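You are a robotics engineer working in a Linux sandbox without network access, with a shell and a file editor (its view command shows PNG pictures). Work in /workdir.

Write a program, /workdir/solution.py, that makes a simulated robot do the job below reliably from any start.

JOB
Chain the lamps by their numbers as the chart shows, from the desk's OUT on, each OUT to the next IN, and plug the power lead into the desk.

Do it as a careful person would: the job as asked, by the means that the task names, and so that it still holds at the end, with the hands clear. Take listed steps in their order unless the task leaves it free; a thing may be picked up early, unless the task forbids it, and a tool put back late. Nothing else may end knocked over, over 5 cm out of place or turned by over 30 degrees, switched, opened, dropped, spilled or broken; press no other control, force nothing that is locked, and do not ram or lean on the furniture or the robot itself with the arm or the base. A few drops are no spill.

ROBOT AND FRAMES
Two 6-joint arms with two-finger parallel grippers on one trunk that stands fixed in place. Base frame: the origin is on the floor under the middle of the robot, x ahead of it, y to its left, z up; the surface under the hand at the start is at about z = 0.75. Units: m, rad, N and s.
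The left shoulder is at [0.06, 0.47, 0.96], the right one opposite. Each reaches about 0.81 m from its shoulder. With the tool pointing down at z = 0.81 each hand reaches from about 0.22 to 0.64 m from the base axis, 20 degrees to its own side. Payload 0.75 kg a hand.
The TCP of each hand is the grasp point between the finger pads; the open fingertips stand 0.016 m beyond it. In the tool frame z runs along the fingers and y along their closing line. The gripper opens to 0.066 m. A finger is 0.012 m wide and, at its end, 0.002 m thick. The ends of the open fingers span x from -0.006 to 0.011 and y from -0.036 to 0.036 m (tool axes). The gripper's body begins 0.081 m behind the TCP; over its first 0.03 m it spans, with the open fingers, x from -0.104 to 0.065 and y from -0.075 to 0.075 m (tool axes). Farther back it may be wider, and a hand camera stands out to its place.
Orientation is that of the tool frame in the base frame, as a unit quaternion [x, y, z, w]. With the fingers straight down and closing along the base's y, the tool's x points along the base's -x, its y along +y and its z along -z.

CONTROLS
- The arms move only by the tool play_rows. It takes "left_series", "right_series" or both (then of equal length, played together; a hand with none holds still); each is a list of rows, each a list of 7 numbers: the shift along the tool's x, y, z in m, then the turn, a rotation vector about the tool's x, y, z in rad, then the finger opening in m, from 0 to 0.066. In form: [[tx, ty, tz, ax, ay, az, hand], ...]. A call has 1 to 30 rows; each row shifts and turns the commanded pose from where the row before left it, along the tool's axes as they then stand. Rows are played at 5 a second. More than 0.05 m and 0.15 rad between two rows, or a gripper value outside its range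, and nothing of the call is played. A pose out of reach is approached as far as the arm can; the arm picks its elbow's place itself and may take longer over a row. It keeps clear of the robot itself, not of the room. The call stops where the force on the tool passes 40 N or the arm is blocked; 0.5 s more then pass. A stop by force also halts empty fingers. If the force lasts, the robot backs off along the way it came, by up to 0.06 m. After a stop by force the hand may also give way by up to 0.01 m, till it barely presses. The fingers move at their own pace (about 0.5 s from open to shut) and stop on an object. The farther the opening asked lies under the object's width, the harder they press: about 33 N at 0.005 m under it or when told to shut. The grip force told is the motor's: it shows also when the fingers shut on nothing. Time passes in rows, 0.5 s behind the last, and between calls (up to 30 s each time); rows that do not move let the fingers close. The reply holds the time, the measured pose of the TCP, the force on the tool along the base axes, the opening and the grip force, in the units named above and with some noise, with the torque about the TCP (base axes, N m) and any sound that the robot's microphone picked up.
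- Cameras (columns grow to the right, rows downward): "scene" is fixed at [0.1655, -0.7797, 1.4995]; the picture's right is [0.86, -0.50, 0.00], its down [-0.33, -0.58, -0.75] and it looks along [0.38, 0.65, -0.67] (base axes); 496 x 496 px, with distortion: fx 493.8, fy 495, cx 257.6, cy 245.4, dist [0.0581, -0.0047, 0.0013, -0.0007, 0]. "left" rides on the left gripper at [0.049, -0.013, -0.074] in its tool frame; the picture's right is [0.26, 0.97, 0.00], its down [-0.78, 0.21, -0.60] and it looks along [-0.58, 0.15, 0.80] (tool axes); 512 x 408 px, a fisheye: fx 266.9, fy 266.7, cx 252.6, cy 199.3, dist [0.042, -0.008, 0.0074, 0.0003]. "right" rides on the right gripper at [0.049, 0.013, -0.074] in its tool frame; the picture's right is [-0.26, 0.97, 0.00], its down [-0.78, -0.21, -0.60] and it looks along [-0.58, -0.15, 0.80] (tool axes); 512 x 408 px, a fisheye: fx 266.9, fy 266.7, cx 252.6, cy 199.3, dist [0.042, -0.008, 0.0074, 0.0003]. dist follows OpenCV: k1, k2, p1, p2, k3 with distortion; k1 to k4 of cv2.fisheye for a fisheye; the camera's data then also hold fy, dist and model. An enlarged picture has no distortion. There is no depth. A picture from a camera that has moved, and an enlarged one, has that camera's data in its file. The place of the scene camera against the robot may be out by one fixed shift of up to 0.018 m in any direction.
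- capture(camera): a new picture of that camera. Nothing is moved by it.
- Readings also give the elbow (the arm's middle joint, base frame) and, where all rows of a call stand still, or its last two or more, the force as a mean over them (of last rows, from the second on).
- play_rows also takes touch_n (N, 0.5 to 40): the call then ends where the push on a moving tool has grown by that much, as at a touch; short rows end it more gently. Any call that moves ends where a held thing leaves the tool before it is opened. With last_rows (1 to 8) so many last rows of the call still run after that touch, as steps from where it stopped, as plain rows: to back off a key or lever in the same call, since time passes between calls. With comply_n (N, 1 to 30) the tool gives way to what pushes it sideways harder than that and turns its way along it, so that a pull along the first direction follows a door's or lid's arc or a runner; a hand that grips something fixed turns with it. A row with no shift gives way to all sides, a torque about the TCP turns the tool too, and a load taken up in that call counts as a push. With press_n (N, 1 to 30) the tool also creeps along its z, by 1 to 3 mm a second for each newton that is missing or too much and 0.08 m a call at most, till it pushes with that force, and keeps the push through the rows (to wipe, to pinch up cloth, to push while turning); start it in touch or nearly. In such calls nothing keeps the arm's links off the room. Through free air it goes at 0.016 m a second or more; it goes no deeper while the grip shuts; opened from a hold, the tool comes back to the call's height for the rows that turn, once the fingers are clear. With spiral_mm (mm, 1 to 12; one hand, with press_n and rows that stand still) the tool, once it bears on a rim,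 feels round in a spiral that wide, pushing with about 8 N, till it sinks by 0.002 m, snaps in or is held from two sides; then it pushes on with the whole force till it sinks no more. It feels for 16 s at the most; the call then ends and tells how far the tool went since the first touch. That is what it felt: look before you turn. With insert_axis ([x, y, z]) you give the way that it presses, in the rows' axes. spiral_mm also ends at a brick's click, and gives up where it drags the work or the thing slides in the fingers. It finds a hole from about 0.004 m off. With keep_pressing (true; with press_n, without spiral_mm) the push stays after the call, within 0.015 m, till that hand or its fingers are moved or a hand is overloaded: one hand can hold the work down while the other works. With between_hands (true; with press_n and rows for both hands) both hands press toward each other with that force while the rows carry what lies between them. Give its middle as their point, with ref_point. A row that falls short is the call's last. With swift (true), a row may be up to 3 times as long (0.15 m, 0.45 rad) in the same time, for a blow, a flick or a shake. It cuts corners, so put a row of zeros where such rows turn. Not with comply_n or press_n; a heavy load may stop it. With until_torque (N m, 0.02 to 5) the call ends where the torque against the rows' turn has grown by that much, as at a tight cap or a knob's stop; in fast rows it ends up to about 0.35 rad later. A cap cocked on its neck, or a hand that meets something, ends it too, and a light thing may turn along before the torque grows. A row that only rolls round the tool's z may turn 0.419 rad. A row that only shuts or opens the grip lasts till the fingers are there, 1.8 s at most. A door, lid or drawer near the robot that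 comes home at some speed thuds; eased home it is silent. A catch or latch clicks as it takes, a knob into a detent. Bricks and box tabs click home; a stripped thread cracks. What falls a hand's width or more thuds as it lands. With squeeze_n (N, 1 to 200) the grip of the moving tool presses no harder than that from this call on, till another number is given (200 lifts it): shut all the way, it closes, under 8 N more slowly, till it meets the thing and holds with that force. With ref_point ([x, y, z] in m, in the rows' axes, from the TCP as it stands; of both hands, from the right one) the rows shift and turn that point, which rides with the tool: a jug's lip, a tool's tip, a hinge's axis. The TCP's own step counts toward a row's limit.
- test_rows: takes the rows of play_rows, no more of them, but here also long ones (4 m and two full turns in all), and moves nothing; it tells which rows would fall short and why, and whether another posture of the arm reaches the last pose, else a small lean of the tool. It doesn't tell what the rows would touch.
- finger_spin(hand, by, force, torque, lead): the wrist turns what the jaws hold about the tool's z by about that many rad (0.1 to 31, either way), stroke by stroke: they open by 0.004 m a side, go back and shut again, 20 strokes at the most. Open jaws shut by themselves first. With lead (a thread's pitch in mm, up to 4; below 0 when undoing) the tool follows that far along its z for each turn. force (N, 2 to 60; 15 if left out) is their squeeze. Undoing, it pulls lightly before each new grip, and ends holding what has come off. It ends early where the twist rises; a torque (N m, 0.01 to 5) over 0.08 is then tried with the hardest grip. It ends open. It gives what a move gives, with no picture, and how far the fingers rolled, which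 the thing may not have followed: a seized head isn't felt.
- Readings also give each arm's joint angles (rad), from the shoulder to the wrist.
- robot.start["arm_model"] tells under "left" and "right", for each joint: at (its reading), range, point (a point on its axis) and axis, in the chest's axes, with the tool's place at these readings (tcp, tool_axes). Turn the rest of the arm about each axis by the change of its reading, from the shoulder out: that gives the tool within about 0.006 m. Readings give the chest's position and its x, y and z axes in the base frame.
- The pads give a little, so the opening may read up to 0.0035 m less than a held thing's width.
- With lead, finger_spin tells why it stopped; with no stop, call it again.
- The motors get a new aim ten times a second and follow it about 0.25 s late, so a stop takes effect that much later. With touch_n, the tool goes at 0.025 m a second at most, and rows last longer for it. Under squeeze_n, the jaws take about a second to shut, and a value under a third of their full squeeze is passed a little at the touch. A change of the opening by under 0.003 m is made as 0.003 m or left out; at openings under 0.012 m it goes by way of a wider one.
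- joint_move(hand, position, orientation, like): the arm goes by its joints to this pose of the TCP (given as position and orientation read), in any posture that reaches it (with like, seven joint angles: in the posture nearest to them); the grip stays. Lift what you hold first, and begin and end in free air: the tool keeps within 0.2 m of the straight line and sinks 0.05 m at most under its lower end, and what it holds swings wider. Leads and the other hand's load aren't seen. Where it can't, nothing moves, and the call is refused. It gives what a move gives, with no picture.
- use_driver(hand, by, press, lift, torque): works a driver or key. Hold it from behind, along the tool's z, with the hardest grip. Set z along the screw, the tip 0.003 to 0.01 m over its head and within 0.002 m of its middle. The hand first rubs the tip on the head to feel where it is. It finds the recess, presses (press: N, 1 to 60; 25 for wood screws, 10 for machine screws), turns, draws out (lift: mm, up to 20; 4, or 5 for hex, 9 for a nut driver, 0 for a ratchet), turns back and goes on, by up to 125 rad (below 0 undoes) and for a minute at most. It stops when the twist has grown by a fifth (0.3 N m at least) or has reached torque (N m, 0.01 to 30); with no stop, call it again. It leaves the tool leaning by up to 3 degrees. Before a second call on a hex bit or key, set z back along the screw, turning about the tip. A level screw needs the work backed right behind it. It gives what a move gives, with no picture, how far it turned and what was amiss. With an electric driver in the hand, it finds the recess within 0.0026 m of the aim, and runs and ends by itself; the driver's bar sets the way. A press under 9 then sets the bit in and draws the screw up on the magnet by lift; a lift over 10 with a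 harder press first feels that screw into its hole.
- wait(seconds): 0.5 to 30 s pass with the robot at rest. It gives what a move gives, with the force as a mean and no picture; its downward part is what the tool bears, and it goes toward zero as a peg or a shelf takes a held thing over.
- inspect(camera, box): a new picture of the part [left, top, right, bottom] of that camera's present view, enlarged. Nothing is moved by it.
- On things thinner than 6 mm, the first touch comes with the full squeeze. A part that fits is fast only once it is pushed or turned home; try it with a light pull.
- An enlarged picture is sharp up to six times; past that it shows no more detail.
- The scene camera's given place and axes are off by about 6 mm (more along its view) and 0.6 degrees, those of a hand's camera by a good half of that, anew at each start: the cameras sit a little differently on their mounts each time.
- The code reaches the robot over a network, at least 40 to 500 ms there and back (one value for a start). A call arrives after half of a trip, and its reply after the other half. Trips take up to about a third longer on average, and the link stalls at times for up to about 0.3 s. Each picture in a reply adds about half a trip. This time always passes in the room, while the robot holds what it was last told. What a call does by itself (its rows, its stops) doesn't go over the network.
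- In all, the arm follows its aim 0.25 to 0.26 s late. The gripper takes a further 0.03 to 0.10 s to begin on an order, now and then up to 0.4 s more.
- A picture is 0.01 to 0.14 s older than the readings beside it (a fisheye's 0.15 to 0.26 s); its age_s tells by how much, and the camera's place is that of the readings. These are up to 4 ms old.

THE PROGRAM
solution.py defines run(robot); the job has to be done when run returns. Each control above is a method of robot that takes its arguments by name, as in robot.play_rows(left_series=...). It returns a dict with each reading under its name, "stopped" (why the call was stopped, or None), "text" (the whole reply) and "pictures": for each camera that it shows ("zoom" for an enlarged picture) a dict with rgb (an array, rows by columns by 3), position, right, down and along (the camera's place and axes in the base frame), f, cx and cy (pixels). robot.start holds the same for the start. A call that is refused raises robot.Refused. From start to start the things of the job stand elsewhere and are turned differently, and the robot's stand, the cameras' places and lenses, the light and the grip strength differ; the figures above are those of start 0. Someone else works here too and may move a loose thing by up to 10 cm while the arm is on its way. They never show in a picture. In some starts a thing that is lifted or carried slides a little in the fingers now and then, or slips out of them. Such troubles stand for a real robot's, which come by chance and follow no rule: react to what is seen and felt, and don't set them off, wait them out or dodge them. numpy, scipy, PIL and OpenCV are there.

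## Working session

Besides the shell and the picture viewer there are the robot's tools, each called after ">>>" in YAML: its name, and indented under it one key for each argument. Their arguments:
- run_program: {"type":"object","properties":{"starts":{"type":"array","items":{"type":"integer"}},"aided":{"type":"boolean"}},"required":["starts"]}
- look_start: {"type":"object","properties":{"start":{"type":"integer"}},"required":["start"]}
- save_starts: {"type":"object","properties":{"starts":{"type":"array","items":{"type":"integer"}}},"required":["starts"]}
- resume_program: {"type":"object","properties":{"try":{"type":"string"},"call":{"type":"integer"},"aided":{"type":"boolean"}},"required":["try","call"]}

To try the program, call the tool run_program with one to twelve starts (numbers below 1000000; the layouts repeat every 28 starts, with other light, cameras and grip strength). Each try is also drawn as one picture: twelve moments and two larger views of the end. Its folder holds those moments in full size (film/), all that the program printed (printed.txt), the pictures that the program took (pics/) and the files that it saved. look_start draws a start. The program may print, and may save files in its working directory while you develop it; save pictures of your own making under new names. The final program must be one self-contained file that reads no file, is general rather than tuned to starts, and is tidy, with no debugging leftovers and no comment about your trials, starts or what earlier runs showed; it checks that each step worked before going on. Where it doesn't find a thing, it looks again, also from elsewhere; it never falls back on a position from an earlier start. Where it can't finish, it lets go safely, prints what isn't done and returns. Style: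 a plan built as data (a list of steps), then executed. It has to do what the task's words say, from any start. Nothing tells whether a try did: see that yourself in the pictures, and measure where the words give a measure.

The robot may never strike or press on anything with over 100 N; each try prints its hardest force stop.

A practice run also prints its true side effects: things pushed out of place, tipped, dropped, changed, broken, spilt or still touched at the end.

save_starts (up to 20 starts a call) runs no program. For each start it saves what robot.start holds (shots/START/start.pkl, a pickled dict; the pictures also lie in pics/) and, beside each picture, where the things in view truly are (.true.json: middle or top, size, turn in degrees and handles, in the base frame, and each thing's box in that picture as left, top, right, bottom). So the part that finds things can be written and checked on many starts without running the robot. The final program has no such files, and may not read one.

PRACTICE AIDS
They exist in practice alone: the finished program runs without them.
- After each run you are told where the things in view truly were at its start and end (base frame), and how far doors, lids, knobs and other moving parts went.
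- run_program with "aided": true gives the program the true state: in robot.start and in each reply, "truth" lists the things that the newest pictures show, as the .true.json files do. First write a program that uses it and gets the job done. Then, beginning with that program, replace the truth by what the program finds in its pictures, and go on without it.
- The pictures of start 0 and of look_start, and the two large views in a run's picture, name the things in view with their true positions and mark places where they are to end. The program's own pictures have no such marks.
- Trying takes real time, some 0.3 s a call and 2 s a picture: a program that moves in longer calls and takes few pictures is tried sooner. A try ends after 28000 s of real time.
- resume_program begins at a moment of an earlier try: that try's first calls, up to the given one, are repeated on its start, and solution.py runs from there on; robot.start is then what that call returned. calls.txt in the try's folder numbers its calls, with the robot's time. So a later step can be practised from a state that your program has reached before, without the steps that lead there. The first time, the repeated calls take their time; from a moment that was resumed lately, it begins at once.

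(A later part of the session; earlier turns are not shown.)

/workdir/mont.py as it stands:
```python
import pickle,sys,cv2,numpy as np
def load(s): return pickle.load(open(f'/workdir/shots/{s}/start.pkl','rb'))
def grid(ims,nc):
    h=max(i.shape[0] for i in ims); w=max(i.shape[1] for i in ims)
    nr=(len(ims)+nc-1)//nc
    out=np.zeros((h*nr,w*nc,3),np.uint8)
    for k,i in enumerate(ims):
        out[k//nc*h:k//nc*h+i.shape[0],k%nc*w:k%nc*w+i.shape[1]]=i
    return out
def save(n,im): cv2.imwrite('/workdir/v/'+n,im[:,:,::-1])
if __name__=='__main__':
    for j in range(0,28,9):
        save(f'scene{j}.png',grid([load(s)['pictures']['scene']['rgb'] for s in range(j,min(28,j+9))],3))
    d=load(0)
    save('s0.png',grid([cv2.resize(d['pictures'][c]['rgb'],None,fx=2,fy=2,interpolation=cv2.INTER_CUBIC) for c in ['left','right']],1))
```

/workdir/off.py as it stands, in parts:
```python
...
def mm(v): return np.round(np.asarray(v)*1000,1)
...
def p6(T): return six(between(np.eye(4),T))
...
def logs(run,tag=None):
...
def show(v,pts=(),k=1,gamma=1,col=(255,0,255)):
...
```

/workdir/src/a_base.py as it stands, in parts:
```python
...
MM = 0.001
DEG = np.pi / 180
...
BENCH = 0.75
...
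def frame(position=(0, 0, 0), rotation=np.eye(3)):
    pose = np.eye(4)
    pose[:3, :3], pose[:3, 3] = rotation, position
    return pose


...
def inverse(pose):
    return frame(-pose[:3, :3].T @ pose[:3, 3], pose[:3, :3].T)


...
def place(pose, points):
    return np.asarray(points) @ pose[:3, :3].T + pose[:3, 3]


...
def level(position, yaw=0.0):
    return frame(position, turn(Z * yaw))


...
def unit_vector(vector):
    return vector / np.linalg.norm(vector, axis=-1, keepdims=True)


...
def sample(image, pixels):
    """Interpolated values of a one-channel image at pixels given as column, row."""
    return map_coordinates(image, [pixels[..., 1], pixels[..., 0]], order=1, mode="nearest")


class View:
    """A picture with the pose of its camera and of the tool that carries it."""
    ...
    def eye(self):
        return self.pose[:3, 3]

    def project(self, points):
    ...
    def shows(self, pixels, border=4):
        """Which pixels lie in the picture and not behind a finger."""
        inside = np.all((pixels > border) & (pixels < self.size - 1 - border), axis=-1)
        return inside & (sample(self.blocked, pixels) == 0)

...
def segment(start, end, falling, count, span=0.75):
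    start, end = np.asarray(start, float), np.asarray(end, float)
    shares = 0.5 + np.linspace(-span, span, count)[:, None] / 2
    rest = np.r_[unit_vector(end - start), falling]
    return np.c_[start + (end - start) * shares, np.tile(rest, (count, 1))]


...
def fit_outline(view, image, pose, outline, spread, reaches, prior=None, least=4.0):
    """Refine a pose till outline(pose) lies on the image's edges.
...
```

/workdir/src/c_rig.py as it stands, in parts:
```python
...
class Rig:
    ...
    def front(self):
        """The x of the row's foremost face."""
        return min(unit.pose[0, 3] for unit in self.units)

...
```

```bash
cd /workdir && cat src/c_rig.py && cat dev.py exp.py off.py
```

```text
# ---------------------------------------------------------------- the lamps and the desk
# A unit's frame stands on the bench under the middle of its front, x pointing into it.

LAMP_COUNT = 5
SOCKET_HEIGHT = 23.6 * MM
LABEL_CENTRE = np.array([19.3 * MM, 0, 50.9 * MM])
LABEL_HALF = (14.05 * MM, 18.05 * MM)
SURVEY_TILT = 35 * DEG


@dataclass(eq=False)
class Socket:
    unit: "Unit" = field(repr=False)
    offset: float
    round: bool = False
    lead: str = None        # colour of the plug that sits in it

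    @property
    def centre(self):
        return np.array([0, self.offset, SOCKET_HEIGHT])

    @property
    def pose(self):
        return self.unit.pose @ frame(self.centre)

    def outline(self, count=5):
        plate = rectangle(self.centre, Y * 13.05 * MM, Z * 10 * MM, count=count)
        if not self.round:
            return np.vstack([plate, rectangle(self.centre, Y * 6.5 * MM, Z * 4.5 * MM, -1, count)])
        angles = np.linspace(0, 2 * np.pi, 3 * count, endpoint=False)[:, None]
        out = Y * np.cos(angles) + Z * np.sin(angles)
        return np.vstack([plate, np.c_[self.centre + out * 3.25 * MM, np.cross(X, out), -out]])


class Unit:
    """A lamp or the desk."""

    def __init__(self, pose, is_desk=False, dc_side=1):
        self.pose, self.is_desk = pose, is_desk
        half = 35 * MM if is_desk else 28 * MM
        self.sockets = [Socket(self, side * half, is_desk and side == dc_side) for side in (1, -1)]
        self.digit_scores = np.zeros(LAMP_COUNT)
        self.lettering = np.zeros(2)

    def outline(self, _=None):
        parts = [socket.outline() for socket in self.sockets if not socket.lead]
        if not self.is_desk:
            parts.append(rectangle(LABEL_CENTRE, X * LABEL_HALF[0], Y * LABEL_HALF[1]))
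        return np.vstack(parts) if parts else self.sockets[0].outline()


def label_places(view):
    """Middles of the yellow number labels: yellow patches with print on them, amid black."""
    red, green, blue = view.rgb.transpose(2, 0, 1)
    yellow = (red > 60) & (green > 0.65 * red) & (green < 1.15 * red) & (blue < 0.55 * green)
    places = []
    for contour in cv2.findContours(yellow.astype(np.uint8), cv2.RETR_EXTERNAL,
                                    cv2.CHAIN_APPROX_NONE)[0]:
        hull = cv2.convexHull(contour)
        if cv2.contourArea(hull) < 60 or not view.shows(hull[:, 0].astype(float)).all():
            continue
        points = view.on_level(hull[:, 0], BENCH + LABEL_CENTRE[2])
        middle, sides, _ = cv2.minAreaRect((points[:, :2] / MM).astype(np.float32))
        patch = cv2.fillConvexPoly(np.zeros(yellow.shape, np.uint8), hull, 1)
        rim = cv2.dilate(patch, np.ones((9, 9))) > cv2.dilate(patch, np.ones((5, 5)))
        amid_black = np.median(view.rgb[rim][:, 1]) < 0.55 * np.median(green[patch > 0])
        if 18 < min(sides) < 42 and 26 < max(sides) < 58 and amid_black:
            places.append(np.r_[np.array(middle) * MM, BENCH + LABEL_CENTRE[2]])
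    return places


def label_print(view, pose):
    """The print on a lamp's label, upright, 12 by 9 cells, with mean 0 and length 1."""
    down, right = np.meshgrid(np.linspace(12, -12, 48), np.linspace(9, -9, 36), indexing="ij")
    pixels = view.project(place(pose, LABEL_CENTRE + np.dstack([down, right, 0 * down]) * MM))
    if not view.shows(pixels).all():
        return None
    ink = -cv2.resize(sample(view.rgb[..., 0], pixels), (9, 12), interpolation=cv2.INTER_AREA)
    return unit_vector((ink - ink.mean()).ravel())


class Rig:
    """The row of lamps with the desk, and the calibration of both arms against it."""

    ERROR_SPREAD = np.r_[[1.5 * DEG] * 3, [3 * DEG] * 3, [3 * MM] * 3, [0.7 * DEG] * 3, [3 * MM] * 3]
    PICTURE_SPREAD = np.r_[[0.5 * MM] * 3, [0.15 * DEG] * 3]

    def __init__(self, hands):
        self.hands = hands
        self.units = []
        self.sightings = []

    @property
    def front(self):
        """The x of the row's foremost face."""
        return min(unit.pose[0, 3] for unit in self.units)

    def record(self, hand, view, fits):
        """Keep what a picture told of some units, and adjust the whole to it."""
        seen = [(unit, inverse(view.pose) @ fit.pose, fit.weights / 2, fit.target / 2)
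                for unit, fit in fits]
        self.sightings.append((hand, view.joints, seen))
        self.adjust()
        hand.locate(view)

    def adjust(self):
        """Least squares over the arms' errors and the units' places, by all sightings."""
        size = 15 * len(self.hands) + 3 * len(self.units)
        for _ in range(3):
            normal, pull = np.eye(size) * 1e-3, np.zeros(size)
            for index, hand in enumerate(self.hands):
                own = np.arange(15) + 15 * index
                normal[own, own] += self.ERROR_SPREAD ** -2
                pull[own] -= hand.errors * self.ERROR_SPREAD ** -2
            for sighting in self.sightings:
                rows, wanted = self.equations(*sighting, size)
                normal += rows.T @ rows
                pull += rows.T @ wanted
            change = np.linalg.solve(normal, pull)
            for index, hand in enumerate(self.hands):
                hand.errors = hand.errors + change[15 * index:15 * index + 15]
            for unit, (x, y, yaw) in zip(self.units, change[15 * len(self.hands):].reshape(-1, 3)):
                unit.pose = unit.pose @ motion(np.array([x, y, 0, 0, 0, yaw]))

    def equations(self, hand, joints, seen, size):
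        """Whitened rows that one picture adds to the adjustment."""
        tool = hand.true_pose(joints)
        effect = np.column_stack([between(tool, hand.true_pose(joints, hand.errors + change))
                                  for change in np.eye(15) * 1e-5]) / 1e-5
        rows, loose, wanted = np.zeros((6 * len(seen), size)), [], []
        for index, (unit, measured, weights, target) in enumerate(seen):
            local = inverse(unit.pose) @ tool
            rotation, origin = local[:3, :3], local[:3, 3]
            carried = -weights @ np.block([[rotation, np.cross(origin, rotation.T).T],
                                           [np.zeros((3, 3)), rotation]])
            own = 15 * self.hands.index(hand)
            its = 15 * len(self.hands) + 3 * self.units.index(unit)
            rows[6 * index:6 * index + 6, own:own + 15] = carried @ effect
            rows[6 * index:6 * index + 6, its:its + 3] = weights[:, [0, 1, 5]]
            loose.append(carried * self.PICTURE_SPREAD)
            wanted.append(target - weights @ between(tool @ hand.mount @ measured, unit.pose))
        loose = np.vstack(loose)
        whiten = np.linalg.inv(np.linalg.cholesky(np.eye(len(loose)) + loose @ loose.T))
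        return whiten @ rows, whiten @ np.concatenate(wanted)

    def sight_lamps(self, hand, view):
        """Find the lamps of a near picture by their labels; gives how many it showed."""
        fits = []
        for centre in label_places(view):
            if np.linalg.norm(centre - view.eye) > 0.27:
                continue
            lamp, pose = Unit(None), level(centre - LABEL_CENTRE)
            edges, spread = lamp.outline(), [20 * MM] * 3 + [4 * DEG] * 3
            label = edges[-20:]
            pose = fit_outline(view, view.rgb[..., 0], pose, lambda _: label, spread, (5, 3, 2)).pose
            shifts = np.array(list(product([0], *[np.arange(-6, 6.1)] * 2))) * MM
            rough = best_shift(view, view.grey, pose, edges[:-20], shifts)[0]
            rough = fit_outline(view, view.grey, rough, lambda _: edges[:-20], spread, (2, 1.5)).pose
            fit = fit_outline(view, view.grey, rough, lamp.outline, spread, (3, 2, 1.5, 1, 1),
                              prior=level(pose[:3, 3]))
            if fit.share < 0.8 or fit.visible.mean() < 0.8:
                continue
            known = [unit for unit in self.units
                     if abs(unit.pose[1, 3] - fit.pose[1, 3]) < 55 * MM and not unit.is_desk]
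            if known:
                lamp = known[0]
            else:
                lamp.pose = level((*fit.pose[:2, 3], BENCH))
                self.units.append(lamp)
            fits.append((lamp, fit))
            self.read(view, lamp, fit.pose)
        if fits:
            self.record(hand, view, fits)
        return len(fits)

    @staticmethod
    def read(view, lamp, pose):
        """Add up the evidence for a lamp's number and for which socket has the wider word."""
        weight = (0.15 / np.linalg.norm(pose[:3, 3] - view.eye)) ** 2
        printed = label_print(view, pose)
        if printed is not None:
            lamp.digit_scores += weight * (DIGITS @ printed)
        flanks = np.array(list(product([0], np.r_[-15:-9, 10:16], np.arange(14, 22)))) * MM
        for index, socket in enumerate(lamp.sockets):
            pixels = view.project(place(pose, socket.centre + flanks))
            lamp.lettering[index] += weight * sample(view.grey, pixels).mean()

    def sight_desk(self, hand, view):
        """Look for the desk's pair of sockets beside the lamps; tells whether it is there."""
        lamps_y = np.array([unit.pose[1, 3] for unit in self.units])
        along = np.arange(-0.15, 0.15, 1.5 * MM) + view.eye[1]
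        along = along[np.abs(along[:, None] - lamps_y).min(axis=1) > 0.1]
        if not len(along):
            return False
        shifts = np.array(list(product(np.arange(-25, 40, 1.5) * MM, along, [0])))
        found = []
        for dc_side in (1, -1):
            desk = Unit(None, True, dc_side)
            pose, score = best_shift(view, view.grey, level((self.front, 0, BENCH)),
                                     desk.outline()[::2], shifts)
            found.append((score, pose, desk))
        _, pose, desk = max(found, key=lambda entry: entry[0])
        fit = fit_outline(view, view.grey, pose, desk.outline, [4 * MM] * 3 + [1.5 * DEG] * 3,
                          (2, 1.5, 1, 1))
        if fit.share < 0.8 or fit.visible.mean() < 0.8:
            return False
        desk.pose = level((*fit.pose[:2, 3], BENCH))
        self.units.append(desk)
        self.record(hand, view, [(desk, fit)])
        return True

    def sight_again(self, hand, view):
        """Use the known units that a picture shows clearly to refine the calibration."""
        fits = []
        for unit in self.units:
            edges = unit.outline()
            shown = view.shows(view.project(place(unit.pose, edges[:, :3])))
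            if shown.sum() < 35 or np.linalg.norm(unit.pose[:3, 3] - view.eye) > 0.3:
                continue
            shifts = np.array(list(product([0], *[np.arange(-4, 4.1)] * 2))) * MM
            rough = best_shift(view, view.grey, unit.pose, edges, shifts)[0]
            fit = fit_outline(view, view.grey, rough, unit.outline, [3 * MM] * 3 + [DEG] * 3,
                              (2, 1.2, 0.8), prior=unit.pose)
            if fit.share > 0.8 and fit.agreeing.sum() > 30:
                fits.append((unit, fit))
        if fits:
            self.record(hand, view, fits)


# ================= dev helpers
import pickle as _pk, time as _time
np.set_printoptions(suppress=True,linewidth=200,precision=2)
LOG=[]
def keep(tag,**k):
    k={a:(_slim(b) if isinstance(b,View) else b) for a,b in k.items()}
    _pk.dump(dict(tag=tag,**k),open('log.pkl','ab'))
def _slim(v):
    d=dict(v.__dict__); d['rgb']=v.rgb.astype(np.uint8); 
    return {k:d[k] for k in('rgb','size','focal','centre','fisheye','pose','joints','tool','blocked')}
def mm(v): return np.round(np.asarray(v)*1000,1)
def six(v): return '%6.1f %6.1f %6.1f | %5.1f %5.1f %5.1f'%(*(v[:3]*1000),*(v[3:]/DEG))
def p6(T): return six(between(np.eye(4),T))
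DIGITS=np.zeros((5,108))
def run(robot):
    hands=[Hand(robot,n) for n in('left','right')]; rig=Rig(hands)
    for h in hands: h.move(pointing((.30,.40*h.side,1.0),0))
    for h in hands:
        h.move(pointing((.27,.16*h.side,.95),0))
        print('fingers',h.find_fingers(),six(between(h.given_mount,h.mount)))
        h.move(pointing((.36,.12*h.side,1.02),30*DEG))
        v=h.look(); L=label_places(v)
        x=np.median([l[0] for l in L])-.02
        for y in ([.08,-.04] if h.side>0 else [-.06,-.22,-.40]):
            h.move(pointing((x-.07,y,.89),SURVEY_TILT)); v=h.look(); n=rig.sight_lamps(h,v); keep('near',view=v,hand=h.name,errors=h.errors,mount=h.mount)
        ys=sorted(u.pose[1,3] for u in rig.units)
        for y in ([ys[-1],ys[-2]] if h.side>0 else [ys[3],ys[1]]):
            for t,yaw in [(30,0),(15,0),(5,0),(-5,0),(-15,0),(-5,0),(5,0),(15,0),(30,35),(30,-35)]:
                h.move(pointing((rig.front-.06+.0015*min(0,t)*-1*0-(.02 if t<10 else 0),y-np.sin(yaw*DEG)*.03,.88),t*DEG,yaw*DEG)); v=h.look(); keep('sweep',view=v,hand=h.name,errors=h.errors,mount=h.mount,t=t,yaw=yaw,force=h.force)
        h.move(pointing((.30,.40*h.side,1.0),0))
    keep('end',units=[u.pose for u in rig.units],start={k:v for k,v in robot.start.items()})
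import glob,pickle,sys,os
exec(''.join(open(f).read() for f in sorted(glob.glob('/workdir/src/*.py'))))
from mont import grid,save
np.set_printoptions(suppress=True,linewidth=200,precision=2)
def mm(v): return np.round(np.asarray(v)*1000,1)
def six(v): return '%6.1f %6.1f %6.1f | %5.1f %5.1f %5.1f'%(*(v[:3]*1000),*(v[3:]/DEG))
def p6(T): return six(between(np.eye(4),T))
def unview(d):
    v=View.__new__(View); v.__dict__.update(d); v.rgb=v.rgb.astype(np.float32); v.grey=v.rgb.mean(2); return v
def logs(run,tag=None):
    out=[]
    with open(f'/workdir/runs/{run}/log.pkl','rb') as f:
        while True:
            try: e=pickle.load(f)
            except EOFError: break
            if tag is None or e['tag'] in tag.split(','):
                if 'view' in e: e['view']=unview(e['view'])
                out.append(e)
    return out
def show(v,pts=(),k=1,gamma=1,col=(255,0,255)):
    im=(255*(v.rgb/255)**gamma).astype(np.uint8)
    if k!=1: im=cv2.resize(im,None,fx=k,fy=k,interpolation=cv2.INTER_CUBIC)
    if v.blocked is not None:
        for c in cv2.findContours(v.blocked,cv2.RETR_LIST,cv2.CHAIN_APPROX_NONE)[0]: cv2.polylines(im,[(c*k).astype(np.int32)],True,(0,200,255))
    for P in pts:
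        for u in v.project(np.atleast_2d(P)):
            if abs(u).max()<3000: cv2.circle(im,tuple(((u+.5)*k-.5).round().astype(int)),1,col,-1)
    return im
```

```bash
cd /workdir && cat mont.py && ls runs && ls shots/0 shots/0/pics && python3 -c "
import json
d=json.load(open('shots/0/pics/000_right.true.json'));print(json.dumps(d)[:2500])"
```

```text
import pickle,sys,cv2,numpy as np
def load(s): return pickle.load(open(f'/workdir/shots/{s}/start.pkl','rb'))
def grid(ims,nc):
    h=max(i.shape[0] for i in ims); w=max(i.shape[1] for i in ims)
    nr=(len(ims)+nc-1)//nc
    out=np.zeros((h*nr,w*nc,3),np.uint8)
    for k,i in enumerate(ims):
        out[k//nc*h:k//nc*h+i.shape[0],k%nc*w:k%nc*w+i.shape[1]]=i
    return out
def save(n,im): cv2.imwrite('/workdir/v/'+n,im[:,:,::-1])
if __name__=='__main__':
    for j in range(0,28,9):
        save(f'scene{j}.png',grid([load(s)['pictures']['scene']['rgb'] for s in range(j,min(28,j+9))],3))
    d=load(0)
    save('s0.png',grid([cv2.resize(d['pictures'][c]['rgb'],None,fx=2,fy=2,interpolation=cv2.INTER_CUBIC) for c in ['left','right']],1))
002_start1
004_start0
005_start0
006_start0
007_start0
008_start0
008_start1
009_start0
010_start0
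010_start2
shots/0:
pics
start.pkl

shots/0/pics:
000_left.json
000_left.png
000_left.true.json
000_right.json
000_right.png
000_right.true.json
000_scene.json
000_scene.png
000_scene.true.json
{"time_s": 0.0, "things": [{"name": "yellow lead", "centre": [0.295, 0.181, 0.753], "corners": [[0.242, 0.16, 0.752], [0.366, 0.146, 0.757], [0.371, 0.202, 0.757], [0.253, 0.214, 0.752]], "top_z": 0.757, "box": [433, -36, 536, 99]}, {"name": "yellow plug", "centre": [0.401, 0.199, 0.757], "size": [0.017, 0.015, 0.045], "yaw": -96.0, "tilt": 90, "foot_top_z": [0.75, 0.765], "box": [478, 77, 506, 120]}, {"name": "yellow plug", "centre": [0.395, 0.143, 0.757], "size": [0.017, 0.015, 0.045], "yaw": -96.0, "tilt": 90, "foot_top_z": [0.75, 0.765], "box": [451, 73, 479, 117]}, {"name": "red lead", "centre": [0.35, -0.025, 0.753], "corners": [[0.289, -0.033, 0.752], [0.418, -0.066, 0.757], [0.428, -0.011, 0.757], [0.302, 0.007, 0.752]], "top_z": 0.757, "box": [321, 15, 397, 128]}, {"name": "red plug", "centre": [0.457, -0.016, 0.757], "size": [0.017, 0.015, 0.045], "yaw": -101.0, "tilt": 90, "foot_top_z": [0.75, 0.765], "box": [360, 124, 375, 140]}, {"name": "red plug", "centre": [0.447, -0.071, 0.757], "size": [0.017, 0.015, 0.045], "yaw": -101.0, "tilt": 90, "foot_top_z": [0.75, 0.765], "box": [321, 120, 338, 157]}, {"name": "white lead", "centre": [0.276, -0.152, 0.753], "corners": [[0.219, -0.136, 0.752], [0.223, -0.175, 0.752], [0.352, -0.172, 0.757], [0.346, -0.116, 0.757]], "top_z": 0.757, "box": [208, -25, 288, 87]}, {"name": "white plug", "centre": [0.375, -0.113, 0.757], "size": [0.017, 0.015, 0.045], "yaw": -83.0, "tilt": 90, "foot_top_z": [0.75, 0.765], "box": [282, 73, 302, 114]}, {"name": "white plug", "centre": [0.382, -0.168, 0.757], "size": [0.017, 0.015, 0.045], "yaw": -83.0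, "tilt": 90, "foot_top_z": [0.75, 0.765], "box": [240, 85, 261, 125]}, {"name": "blue lead", "centre": [0.244, -0.232, 0.753], "corners": [[0.185, -0.236, 0.75], [0.304, -0.283, 0.757], [0.323, -0.23, 0.757], [0.196, -0.195, 0.751]], "top_z": 0.757, "box": [142, -38, 213, 79]}, {"name": "blue plug", "centre": [0.351, -0.24, 0.757], "size": [0.017, 0.015, 0.045], "yaw": -110.0, "tilt": 90, "foot_top_z": [0.75, 0.765], "box": [186, 73, 203, 113]}, {"name": "blue plug", "centre": [0.332, -0.293, 0.757], "size": [0.017, 0.015, 0.045], "yaw": -110.0, "tilt": 90, "foot_top_z": [0.75, 0.765], "box": [145, 69, 165, 109]}, {"name": "orange lead", "centre": [0.303, -0.431, 0.753], "corners": [[0.253, -0.412, 0.752], [0.258, -0.467, 0.752], [0.381, -0.444, 0.757], [0.37, -0.389, 0.757]], "top_z": 0.757, "box": [40, 53, 120, 149]}, {"name": "orange plug", "centre": [0.399, -0.384, 0.757]
```

View /workdir/start0/pics/000_scene.png

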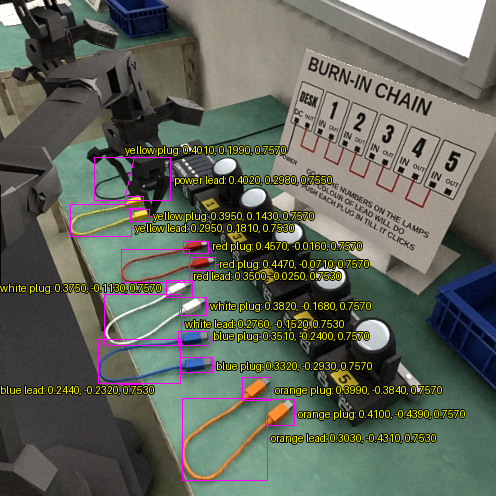

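```bash
cd /workdir && cat > t1.py <<'EOF'
from off import *
L=logs('009_start0','over')
print(len(L),[ (e.get('hand'),mm(e['view'].eye)) for e in L])
save('a.png',grid([show(e['view']) for e in L],2))
EOF
python3 t1.py
```

```text
6 [(None, array([ 364.2,  291.7, 1005.1])), (None, array([ 363.7,  136.6, 1002.5])), (None, array([356.8,   0. , 997.1])), (None, array([ 346. , -403.3, 1014. ])), (None, array([ 348.9, -254.8, 1013.6])), (None, array([ 347.1, -104. , 1014.7]))]
```

View /workdir/v/a.png

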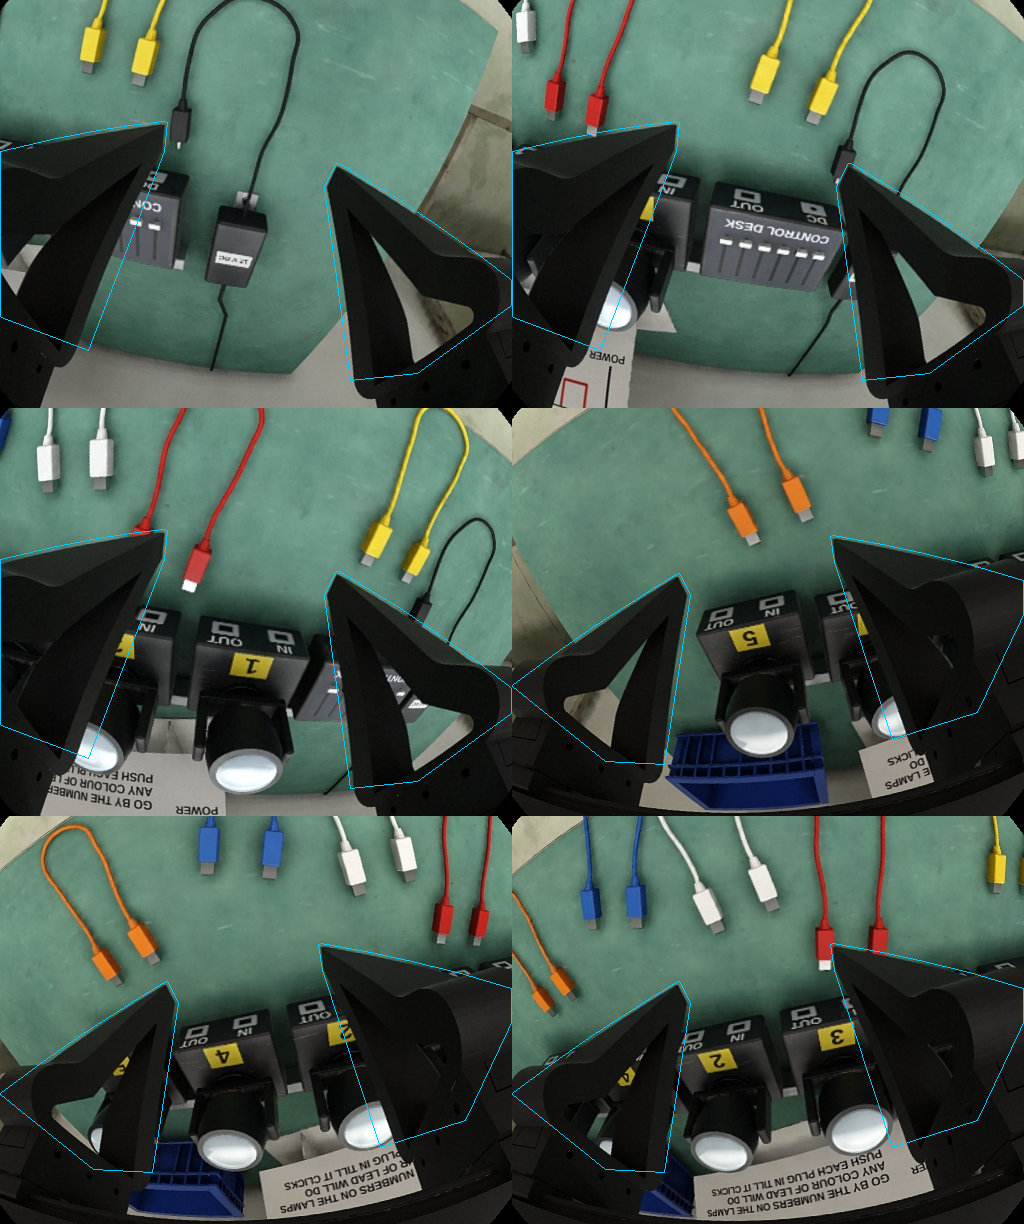

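```bash
cd /workdir && cat > t2.py <<'EOF'
from off import *
import json
from mont import load
ims=[]
for s in range(28):
    d=load(s)
    for c in('left','right'):
        v=View(d['pictures'][c])
        ims.append(cv2.resize(v.rgb.astype(np.uint8),None,fx=.5,fy=.5,interpolation=cv2.INTER_AREA))
save('a.png',grid(ims,8))
EOF
python3 t2.py
```

```text
(no output)
```

View /workdir/v/a.png

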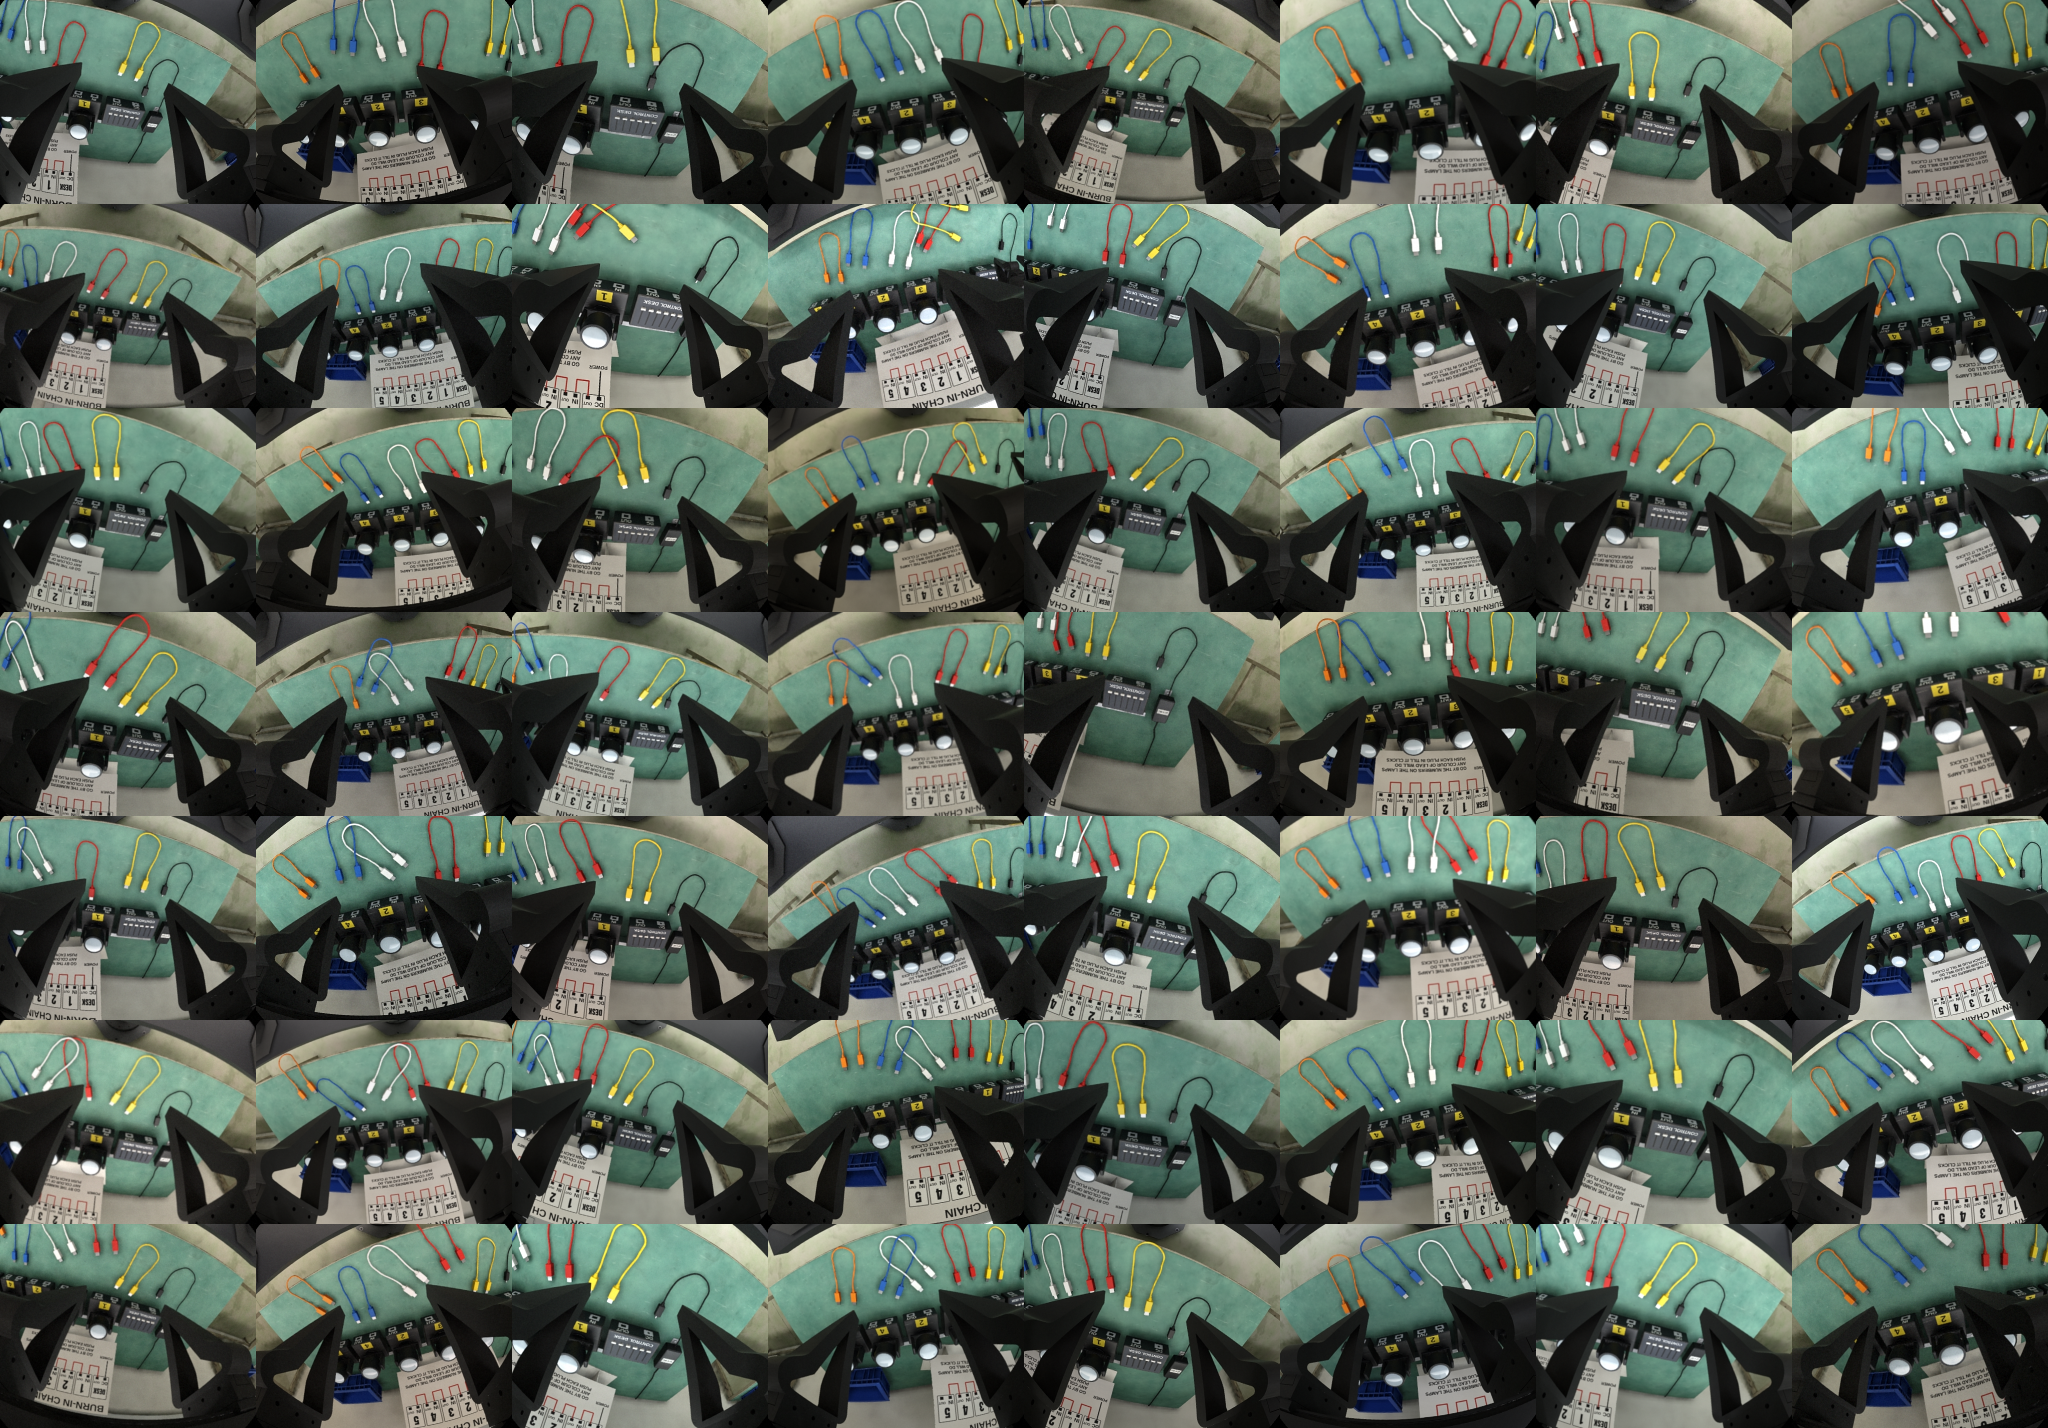

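```bash
cd /workdir && cat > t3.py <<'EOF'
from off import *
import json
from mont import load
def bench_colour(rgb):
    r,g,b=rgb.transpose(2,0,1)
    m=(g>1.15*r)&(g>1.02*b)&(b>0.95*r)&(g>45)
    return np.median(rgb[m],axis=0)
S={}
for s in range(28):
    d=load(s)
    for c in('left','right'):
        v=View(d['pictures'][c]); B=bench_colour(v.rgb)
        n=v.rgb/B*np.array([90,140,120.])
        hsv=cv2.cvtColor(n/255.0 if 0 else (n/255).astype(np.float32),cv2.COLOR_RGB2HSV)
        H,Sa,V=hsv.transpose(2,0,1)
        cl={'red':((H<12)|(H>340))&(Sa>.5)&(V>.3),'orange':(H>15)&(H<38)&(Sa>.5)&(V>.4),'yellow':(H>42)&(H<65)&(Sa>.5)&(V>.5),'blue':(H>200)&(H<240)&(Sa>.5)&(V>.35),'white':(Sa<.15)&(V>.7)}
        row=[]
        for k,m in cl.items():
            m=cv2.erode(m.astype(np.uint8),np.ones((5,5)))>0; m[230:]=0
            if k in('white','yellow'): m[170:]=0
            if m.sum()>10: S.setdefault(k,[]).append(np.r_[np.median(n[m],0),np.median(hsv[m],0)])
        S.setdefault('bench',[]).append(np.r_[B,B/B[1]])
for k,a in S.items():
    a=np.array(a); 
    if k=='red': a[:,3]=(a[:,3]+180)%360-180
    print(k,len(a)); print(np.percentile(a,[0,10,50,90,100],axis=0))
EOF
python3 t3.py
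```

```text
yellow 43
[[173.51 175.23  31.52  55.61   0.6    0.69]
 [196.21 192.33  37.25  56.06   0.64   0.77]
 [213.43 210.53  56.59  58.63   0.72   0.84]
 [226.57 220.15  76.62  61.71   0.84   0.89]
 [237.27 228.11  82.19  62.88   0.86   0.93]]
blue 50
[[ 34.55  81.16 141.18 213.22   0.62   0.55]
 [ 37.98  90.53 155.18 213.88   0.69   0.61]
 [ 44.09  95.28 167.71 214.89   0.74   0.66]
 [ 50.96 102.89 179.62 216.04   0.77   0.7 ]
 [ 58.7  109.18 183.69 216.5    0.78   0.72]]
white 52
[[163.57 183.02 159.02  93.99   0.08   0.72]
 [170.13 187.14 164.77  98.53   0.1    0.73]
 [190.49 209.21 183.75 111.05   0.12   0.82]
 [213.02 238.18 230.48 161.69   0.13   0.93]
 [237.1  261.41 252.22 177.9    0.14   1.03]]
bench 56
[[ 82.   114.    99.     0.69   1.     0.82]
 [ 91.5  129.   112.5    0.7    1.     0.86]
 [104.   145.   127.     0.72   1.     0.87]
 [117.   163.5  146.5    0.74   1.     0.9 ]
 [129.   179.   163.     0.76   1.     0.92]]
red 51
[[150.61  40.61  33.49   2.33   0.58   0.59]
 [165.7   43.8   37.55   2.48   0.67   0.65]
 [175.83  53.77  46.99   2.94   0.74   0.69]
 [189.83  63.41  57.33   3.42   0.79   0.74]
 [193.98  79.25  73.85   4.23   0.81   0.76]]
orange 26
[[188.76 117.89  28.72  29.81   0.7    0.74]
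 [192.1  120.86  29.7   30.61   0.73   0.75]
 [206.14 127.97  36.25  32.22   0.83   0.81]
 [220.09 136.74  53.41  34.69   0.86   0.86]
 [239.03 144.21  56.31  35.98   0.86   0.94]]
```

```bash
cd /workdir && cat > src/d_plugs.py <<'EOF'

# ---------------------------------------------------------------- plugs
# A plug's frame sits in the middle of its body's front, x pointing along its tip.

POWER = "black"
HUES = {"yellow": (56, 13), "orange": (29, 12), "red": (1, 14), "blue": (215, 22)}
LEAD_COLOURS = (*HUES, "white")
BENCH_COLOUR = np.array([101.0, 140.0, 122.0])
MAP_CELL = 2 * MM


@dataclass(frozen=True)
class Shape:
    length: float
    width: float
    height: float
    tip_length: float
    tip_width: float
    tip_height: float


LEAD_PLUG = Shape(*np.array([32, 17, 15, 13, 12, 8]) * MM)
POWER_PLUG = Shape(*np.array([30, 13, 13, 10, 5.5, 5.5]) * MM)


def shape_of(colour):
    return POWER_PLUG if colour == POWER else LEAD_PLUG


def balanced(view):
    """The picture, scaled so that the bench has its usual colour."""
    red, green, blue = view.rgb.transpose(2, 0, 1)
    bench = (green > 1.17 * red) & (green > 1.02 * blue) & (blue > 0.97 * red) & (green > 45)
    if bench.mean() < 0.02:
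        return view.rgb
    usual = np.median(view.rgb[bench], axis=0)
    tint = BENCH_COLOUR / usual * usual[1] / BENCH_COLOUR[1]
    lit = np.percentile(green[bench], 70) / 1.05
    return (view.rgb * tint * BENCH_COLOUR[1] / lit).astype(np.float32)


def colour_masks(view):
    """For each colour of lead, and for the bench, the pixels that have it."""
    smooth = cv2.GaussianBlur(balanced(view), (0, 0), 0.7)
    hue, saturation, value = cv2.cvtColor(smooth / 255, cv2.COLOR_RGB2HSV).transpose(2, 0, 1)

    def near(middle, half):
        return np.abs((hue - middle + 180) % 360 - 180) < half

    masks = {colour: near(*HUES[colour]) & (saturation > 0.43) & (value > 0.2) for colour in HUES}
    masks["bench"] = near(150, 35) & (saturation > 0.16) & (value > 0.17)
    masks["white"] = (saturation < 0.22) & (value > 0.52) & ~masks["bench"]
    masks[POWER] = (value < 0.36) & (saturation < 0.3) & ~masks["bench"] | (value < 0.14)
    return masks


def colour_strength(view, colour):
    """An image that is high on things of this colour and low on the bench."""
    red, green, blue = balanced(view).transpose(2, 0, 1)
    total = red + green + blue + 30
    if colour == POWER:
        return -green
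    if colour == "white":
        return 0.7 * red + 400 * (red - green) / total
    if colour == "blue":
        return 400 * (blue - 0.6 * green - 0.4 * red) / total
    if colour == "yellow":
        return 300 * (red - blue) / total
    return 300 * (red - 0.5 * green - 0.5 * blue) / total


def silhouette(eye, low, high, rounding=0.0, count=6):
    """Outline of a box with rounded edges, as seen from a point of its own frame."""
    low, high = np.array(low) + rounding, np.array(high) - rounding
    parts = []
    for along in range(3):
        first, second = (along + 1) % 3, (along + 2) % 3
        for signs in product((-1, 1), repeat=2):
            start = low.copy()
            start[[first, second]] = np.where(np.array(signs) > 0, high[[first, second]],
                                              low[[first, second]])
            facing = (eye - start)[[first, second]] * signs > 0
            if facing[0] != facing[1]:
                axis = np.eye(3)[along]
                out = unit_vector(np.cross(axis, eye - start))
                out *= np.sign(out[[first, second]] @ signs)
                start += out * rounding
                parts.append(segment(start, start + axis * (high - low), out,
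                                     count * (2 if along == 0 else 1), 0.85))
    return np.vstack(parts)


@dataclass(eq=False)
class Plug:
    colour: str
    pose: np.ndarray
    quality: float = 0.0

    @property
    def shape(self):
        return shape_of(self.colour)

    @property
    def middle(self):
        return place(self.pose, -X * self.shape.length / 2)

    def body_outline(self, view, pose):
        half = np.array([0, self.shape.width, self.shape.height]) / 2
        return silhouette(place(inverse(pose), view.eye), -half - X * self.shape.length, half,
                          1.5 * MM)

    def refine(self, view, spread, reaches):
        """Fit the plug's body to a picture."""
        fit = fit_outline(view, colour_strength(view, self.colour), self.pose,
                          lambda pose: self.body_outline(view, pose), spread, reaches, least=2.5)
        self.pose, self.quality = fit.pose, fit.share
        return fit


def plug_patterns(shape, yaw):
    """Filters for a plug seen from above: its body, what stands round it, and its tip."""
    offsets = np.arange(-20, 21) * MAP_CELL
    x, y = np.meshgrid(offsets, offsets, indexing="ij")
    ahead = x * np.cos(yaw) + y * np.sin(yaw)
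    aside = np.abs(y * np.cos(yaw) - x * np.sin(yaw))
    end, side = shape.length / 2, shape.width / 2

    def patch(back, front, inner, outer):
        inside = (ahead > back) & (ahead < front) & (aside >= inner) & (aside < outer)
        return inside.astype(np.float32) / max(inside.sum(), 1)

    body = patch(-end + MM, end - MM, 0, side - MM)
    around = (0.4 * patch(-end - 20 * MM, -end - 4 * MM, 0, 2.5 * MM)
              - 0.3 * patch(-end - 14 * MM, -end - 4 * MM, 6 * MM, side + 2 * MM)
              - 0.5 * patch(-end, end, side + 3 * MM, side + 7 * MM)
              - 0.2 * patch(end + 4 * MM, end + 11 * MM, 0, side)
              - 0.3 * patch(end + 16 * MM, end + 23 * MM, 0, 5 * MM))
    return body, around, patch(end + 3 * MM, end + 9 * MM, 0, shape.tip_width / 2)


def find_plugs(view, colours, front):
    """The plugs of these colours that lie on the bench before the row's front."""
    xs = np.arange(view.eye[0] - 0.16, front, MAP_CELL)
    ys = np.arange(view.eye[1] - 0.26, view.eye[1] + 0.26, MAP_CELL)
    ground = np.stack(np.meshgrid(xs, ys, [BENCH + 9 * MM], indexing="ij"), axis=-1)[:, :, 0]
    pixels = view.project(ground)
    shown = view.shows(pixels).astype(np.float32)
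    masks = colour_masks(view)
    covered = (1 - sample(masks["bench"].astype(np.float32), pixels)) * shown
    yaws = np.arange(-180, 180, 10) * DEG
    plugs = []
    for colour in colours:
        shape, own = shape_of(colour), sample(masks[colour].astype(np.float32), pixels) * shown
        if cv2.blur(own, (5, 5)).max() < 0.8:
            continue
        scores = []
        for yaw in yaws:
            body, around, tip = plug_patterns(shape, yaw)
            filled = cv2.filter2D(own, -1, body, borderType=cv2.BORDER_CONSTANT)
            scores.append((filled + cv2.filter2D(own, -1, around, borderType=cv2.BORDER_CONSTANT)
                           + 0.2 * cv2.filter2D(covered, -1, tip, borderType=cv2.BORDER_CONSTANT))
                          * (filled > 0.65))
        best, which = np.max(scores, axis=0), np.argmax(scores, axis=0)
        for _ in range(3):
            cell = np.unravel_index(best.argmax(), best.shape)
            if best[cell] < 0.7:
                break
            middle = level((*ground[cell][:2], BENCH + shape.height / 2), yaws[which[cell]])
            plug = Plug(colour, middle @ frame(X * shape.length / 2))
            plug.score = best[cell]
            plug.refine(view, np.r_[5 * MM, 5 * MM, MM, 2 * DEG, 2 * DEG, 10 * DEG], (4, 2.5, 1.5))
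            if plug.quality > 0.5:
                plugs.append(plug)
            local = np.abs(place(inverse(middle), ground))
            best[(local[..., 0] < shape.length * 0.8) & (local[..., 1] < shape.width * 0.8)] = 0
    return plugs
EOF
cat > t4.py <<'EOF'
from off import *
import time
L=logs('009_start0','over')
ims=[]
for e in L:
    v=e['view']; t=time.time()
    P=find_plugs(v,(*LEAD_COLOURS,POWER),0.49)
    print(mm(v.eye),'%.2fs'%(time.time()-t))
    for p in P: print('  ',p.colour,p6(p.pose),'%.2f %.2f'%(p.score,p.quality))
    ims.append(show(v,[place(p.pose,np.vstack([p.body_outline(v,p.pose)[:,:3],X*.013])) for p in P],k=2)[:500])
save('a.png',grid(ims,2))
EOF
python3 t4.py
```

```text
[ 364.2  291.7 1005.1] 0.86s
   yellow  402.1  199.6  758.3 |   1.7   1.9  -5.9 1.51 0.79
   yellow  397.1  143.2  758.1 |   0.7   2.0  -6.5 1.47 0.81
[ 363.7  136.6 1002.5] 1.13s
   yellow  402.4  202.9  757.9 |   1.1   2.1  -3.9 1.58 0.90
   yellow  397.5  146.2  758.7 |  -3.9   3.1  -5.3 1.54 0.94
   red  462.3  -12.6  757.0 |  -1.8  -0.1  -9.7 1.56 0.62
   red  453.0  -68.5  757.1 |  -0.5   0.2 -13.3 1.35 0.60
   white  382.3 -108.3  757.3 |  -0.0   1.1   5.8 1.27 0.89
   black  460.8  247.6  756.5 |  -0.0  -0.0   4.2 1.28 0.53
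[356.8   0.  997.1] 1.35s
   yellow  406.7  142.1  757.7 |  -0.5   0.6  -1.5 1.37 0.58
   yellow  410.7  198.8  757.6 |  -0.1   0.9  -2.4 1.27 0.58
   red  476.8  -25.2  757.8 |   1.0   0.2 -10.8 1.56 0.56
   white  390.0 -126.2  758.2 |   1.4   0.5   7.8 1.41 0.67
   white  399.5 -189.1  757.7 |   0.1   0.7   0.4 1.39 0.60
[ 346.  -403.3 1014. ] 1.13s
   orange  410.2 -436.7  757.6 |   0.8  -0.2  12.1 1.60 0.92
   orange  399.4 -381.8  757.8 |  -3.3  -0.6  10.5 1.55 0.83
   blue  349.7 -241.8  757.2 |   0.9  -0.2 -19.5 1.06 0.82
   white  381.7 -165.6  757.1 |  -0.2   0.2   6.4 1.54 0.83
[ 348.9 -254.8 1013.6] 1.14s
   orange  399.9 -381.8  757.8 |  -0.1   0.2  11.8 1.52 0.90
   orange  410.5 -436.9  757.4 |  -0.3  -0.5  12.4 1.32 0.79
   red  447.2  -71.6  757.0 |   0.2  -1.4 -13.3 1.44 0.77
   blue  351.3 -243.2  758.1 |  -2.2  -0.1 -19.4 1.33 0.92
   blue  332.5 -296.5  757.8 |  -0.6  -0.9 -19.3 1.28 0.92
   white  375.5 -110.5  757.2 |   0.7  -0.2   6.1 1.55 0.90
[ 347.1 -104.  1014.7] 1.14s
   yellow  394.1  144.3  757.7 |   0.2   1.3  -3.4 1.37 0.65
   red  448.8  -71.7  757.3 |   1.5  -0.4  -9.6 1.51 0.71
   blue  351.5 -244.2  757.2 |  -1.0   0.3 -19.3 1.51 0.88
   blue  332.8 -297.9  756.9 |  -0.5  -0.2 -20.1 1.32 0.90
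   white  375.9 -111.6  757.2 |  -0.0  -0.6   6.9 1.49 0.90
```

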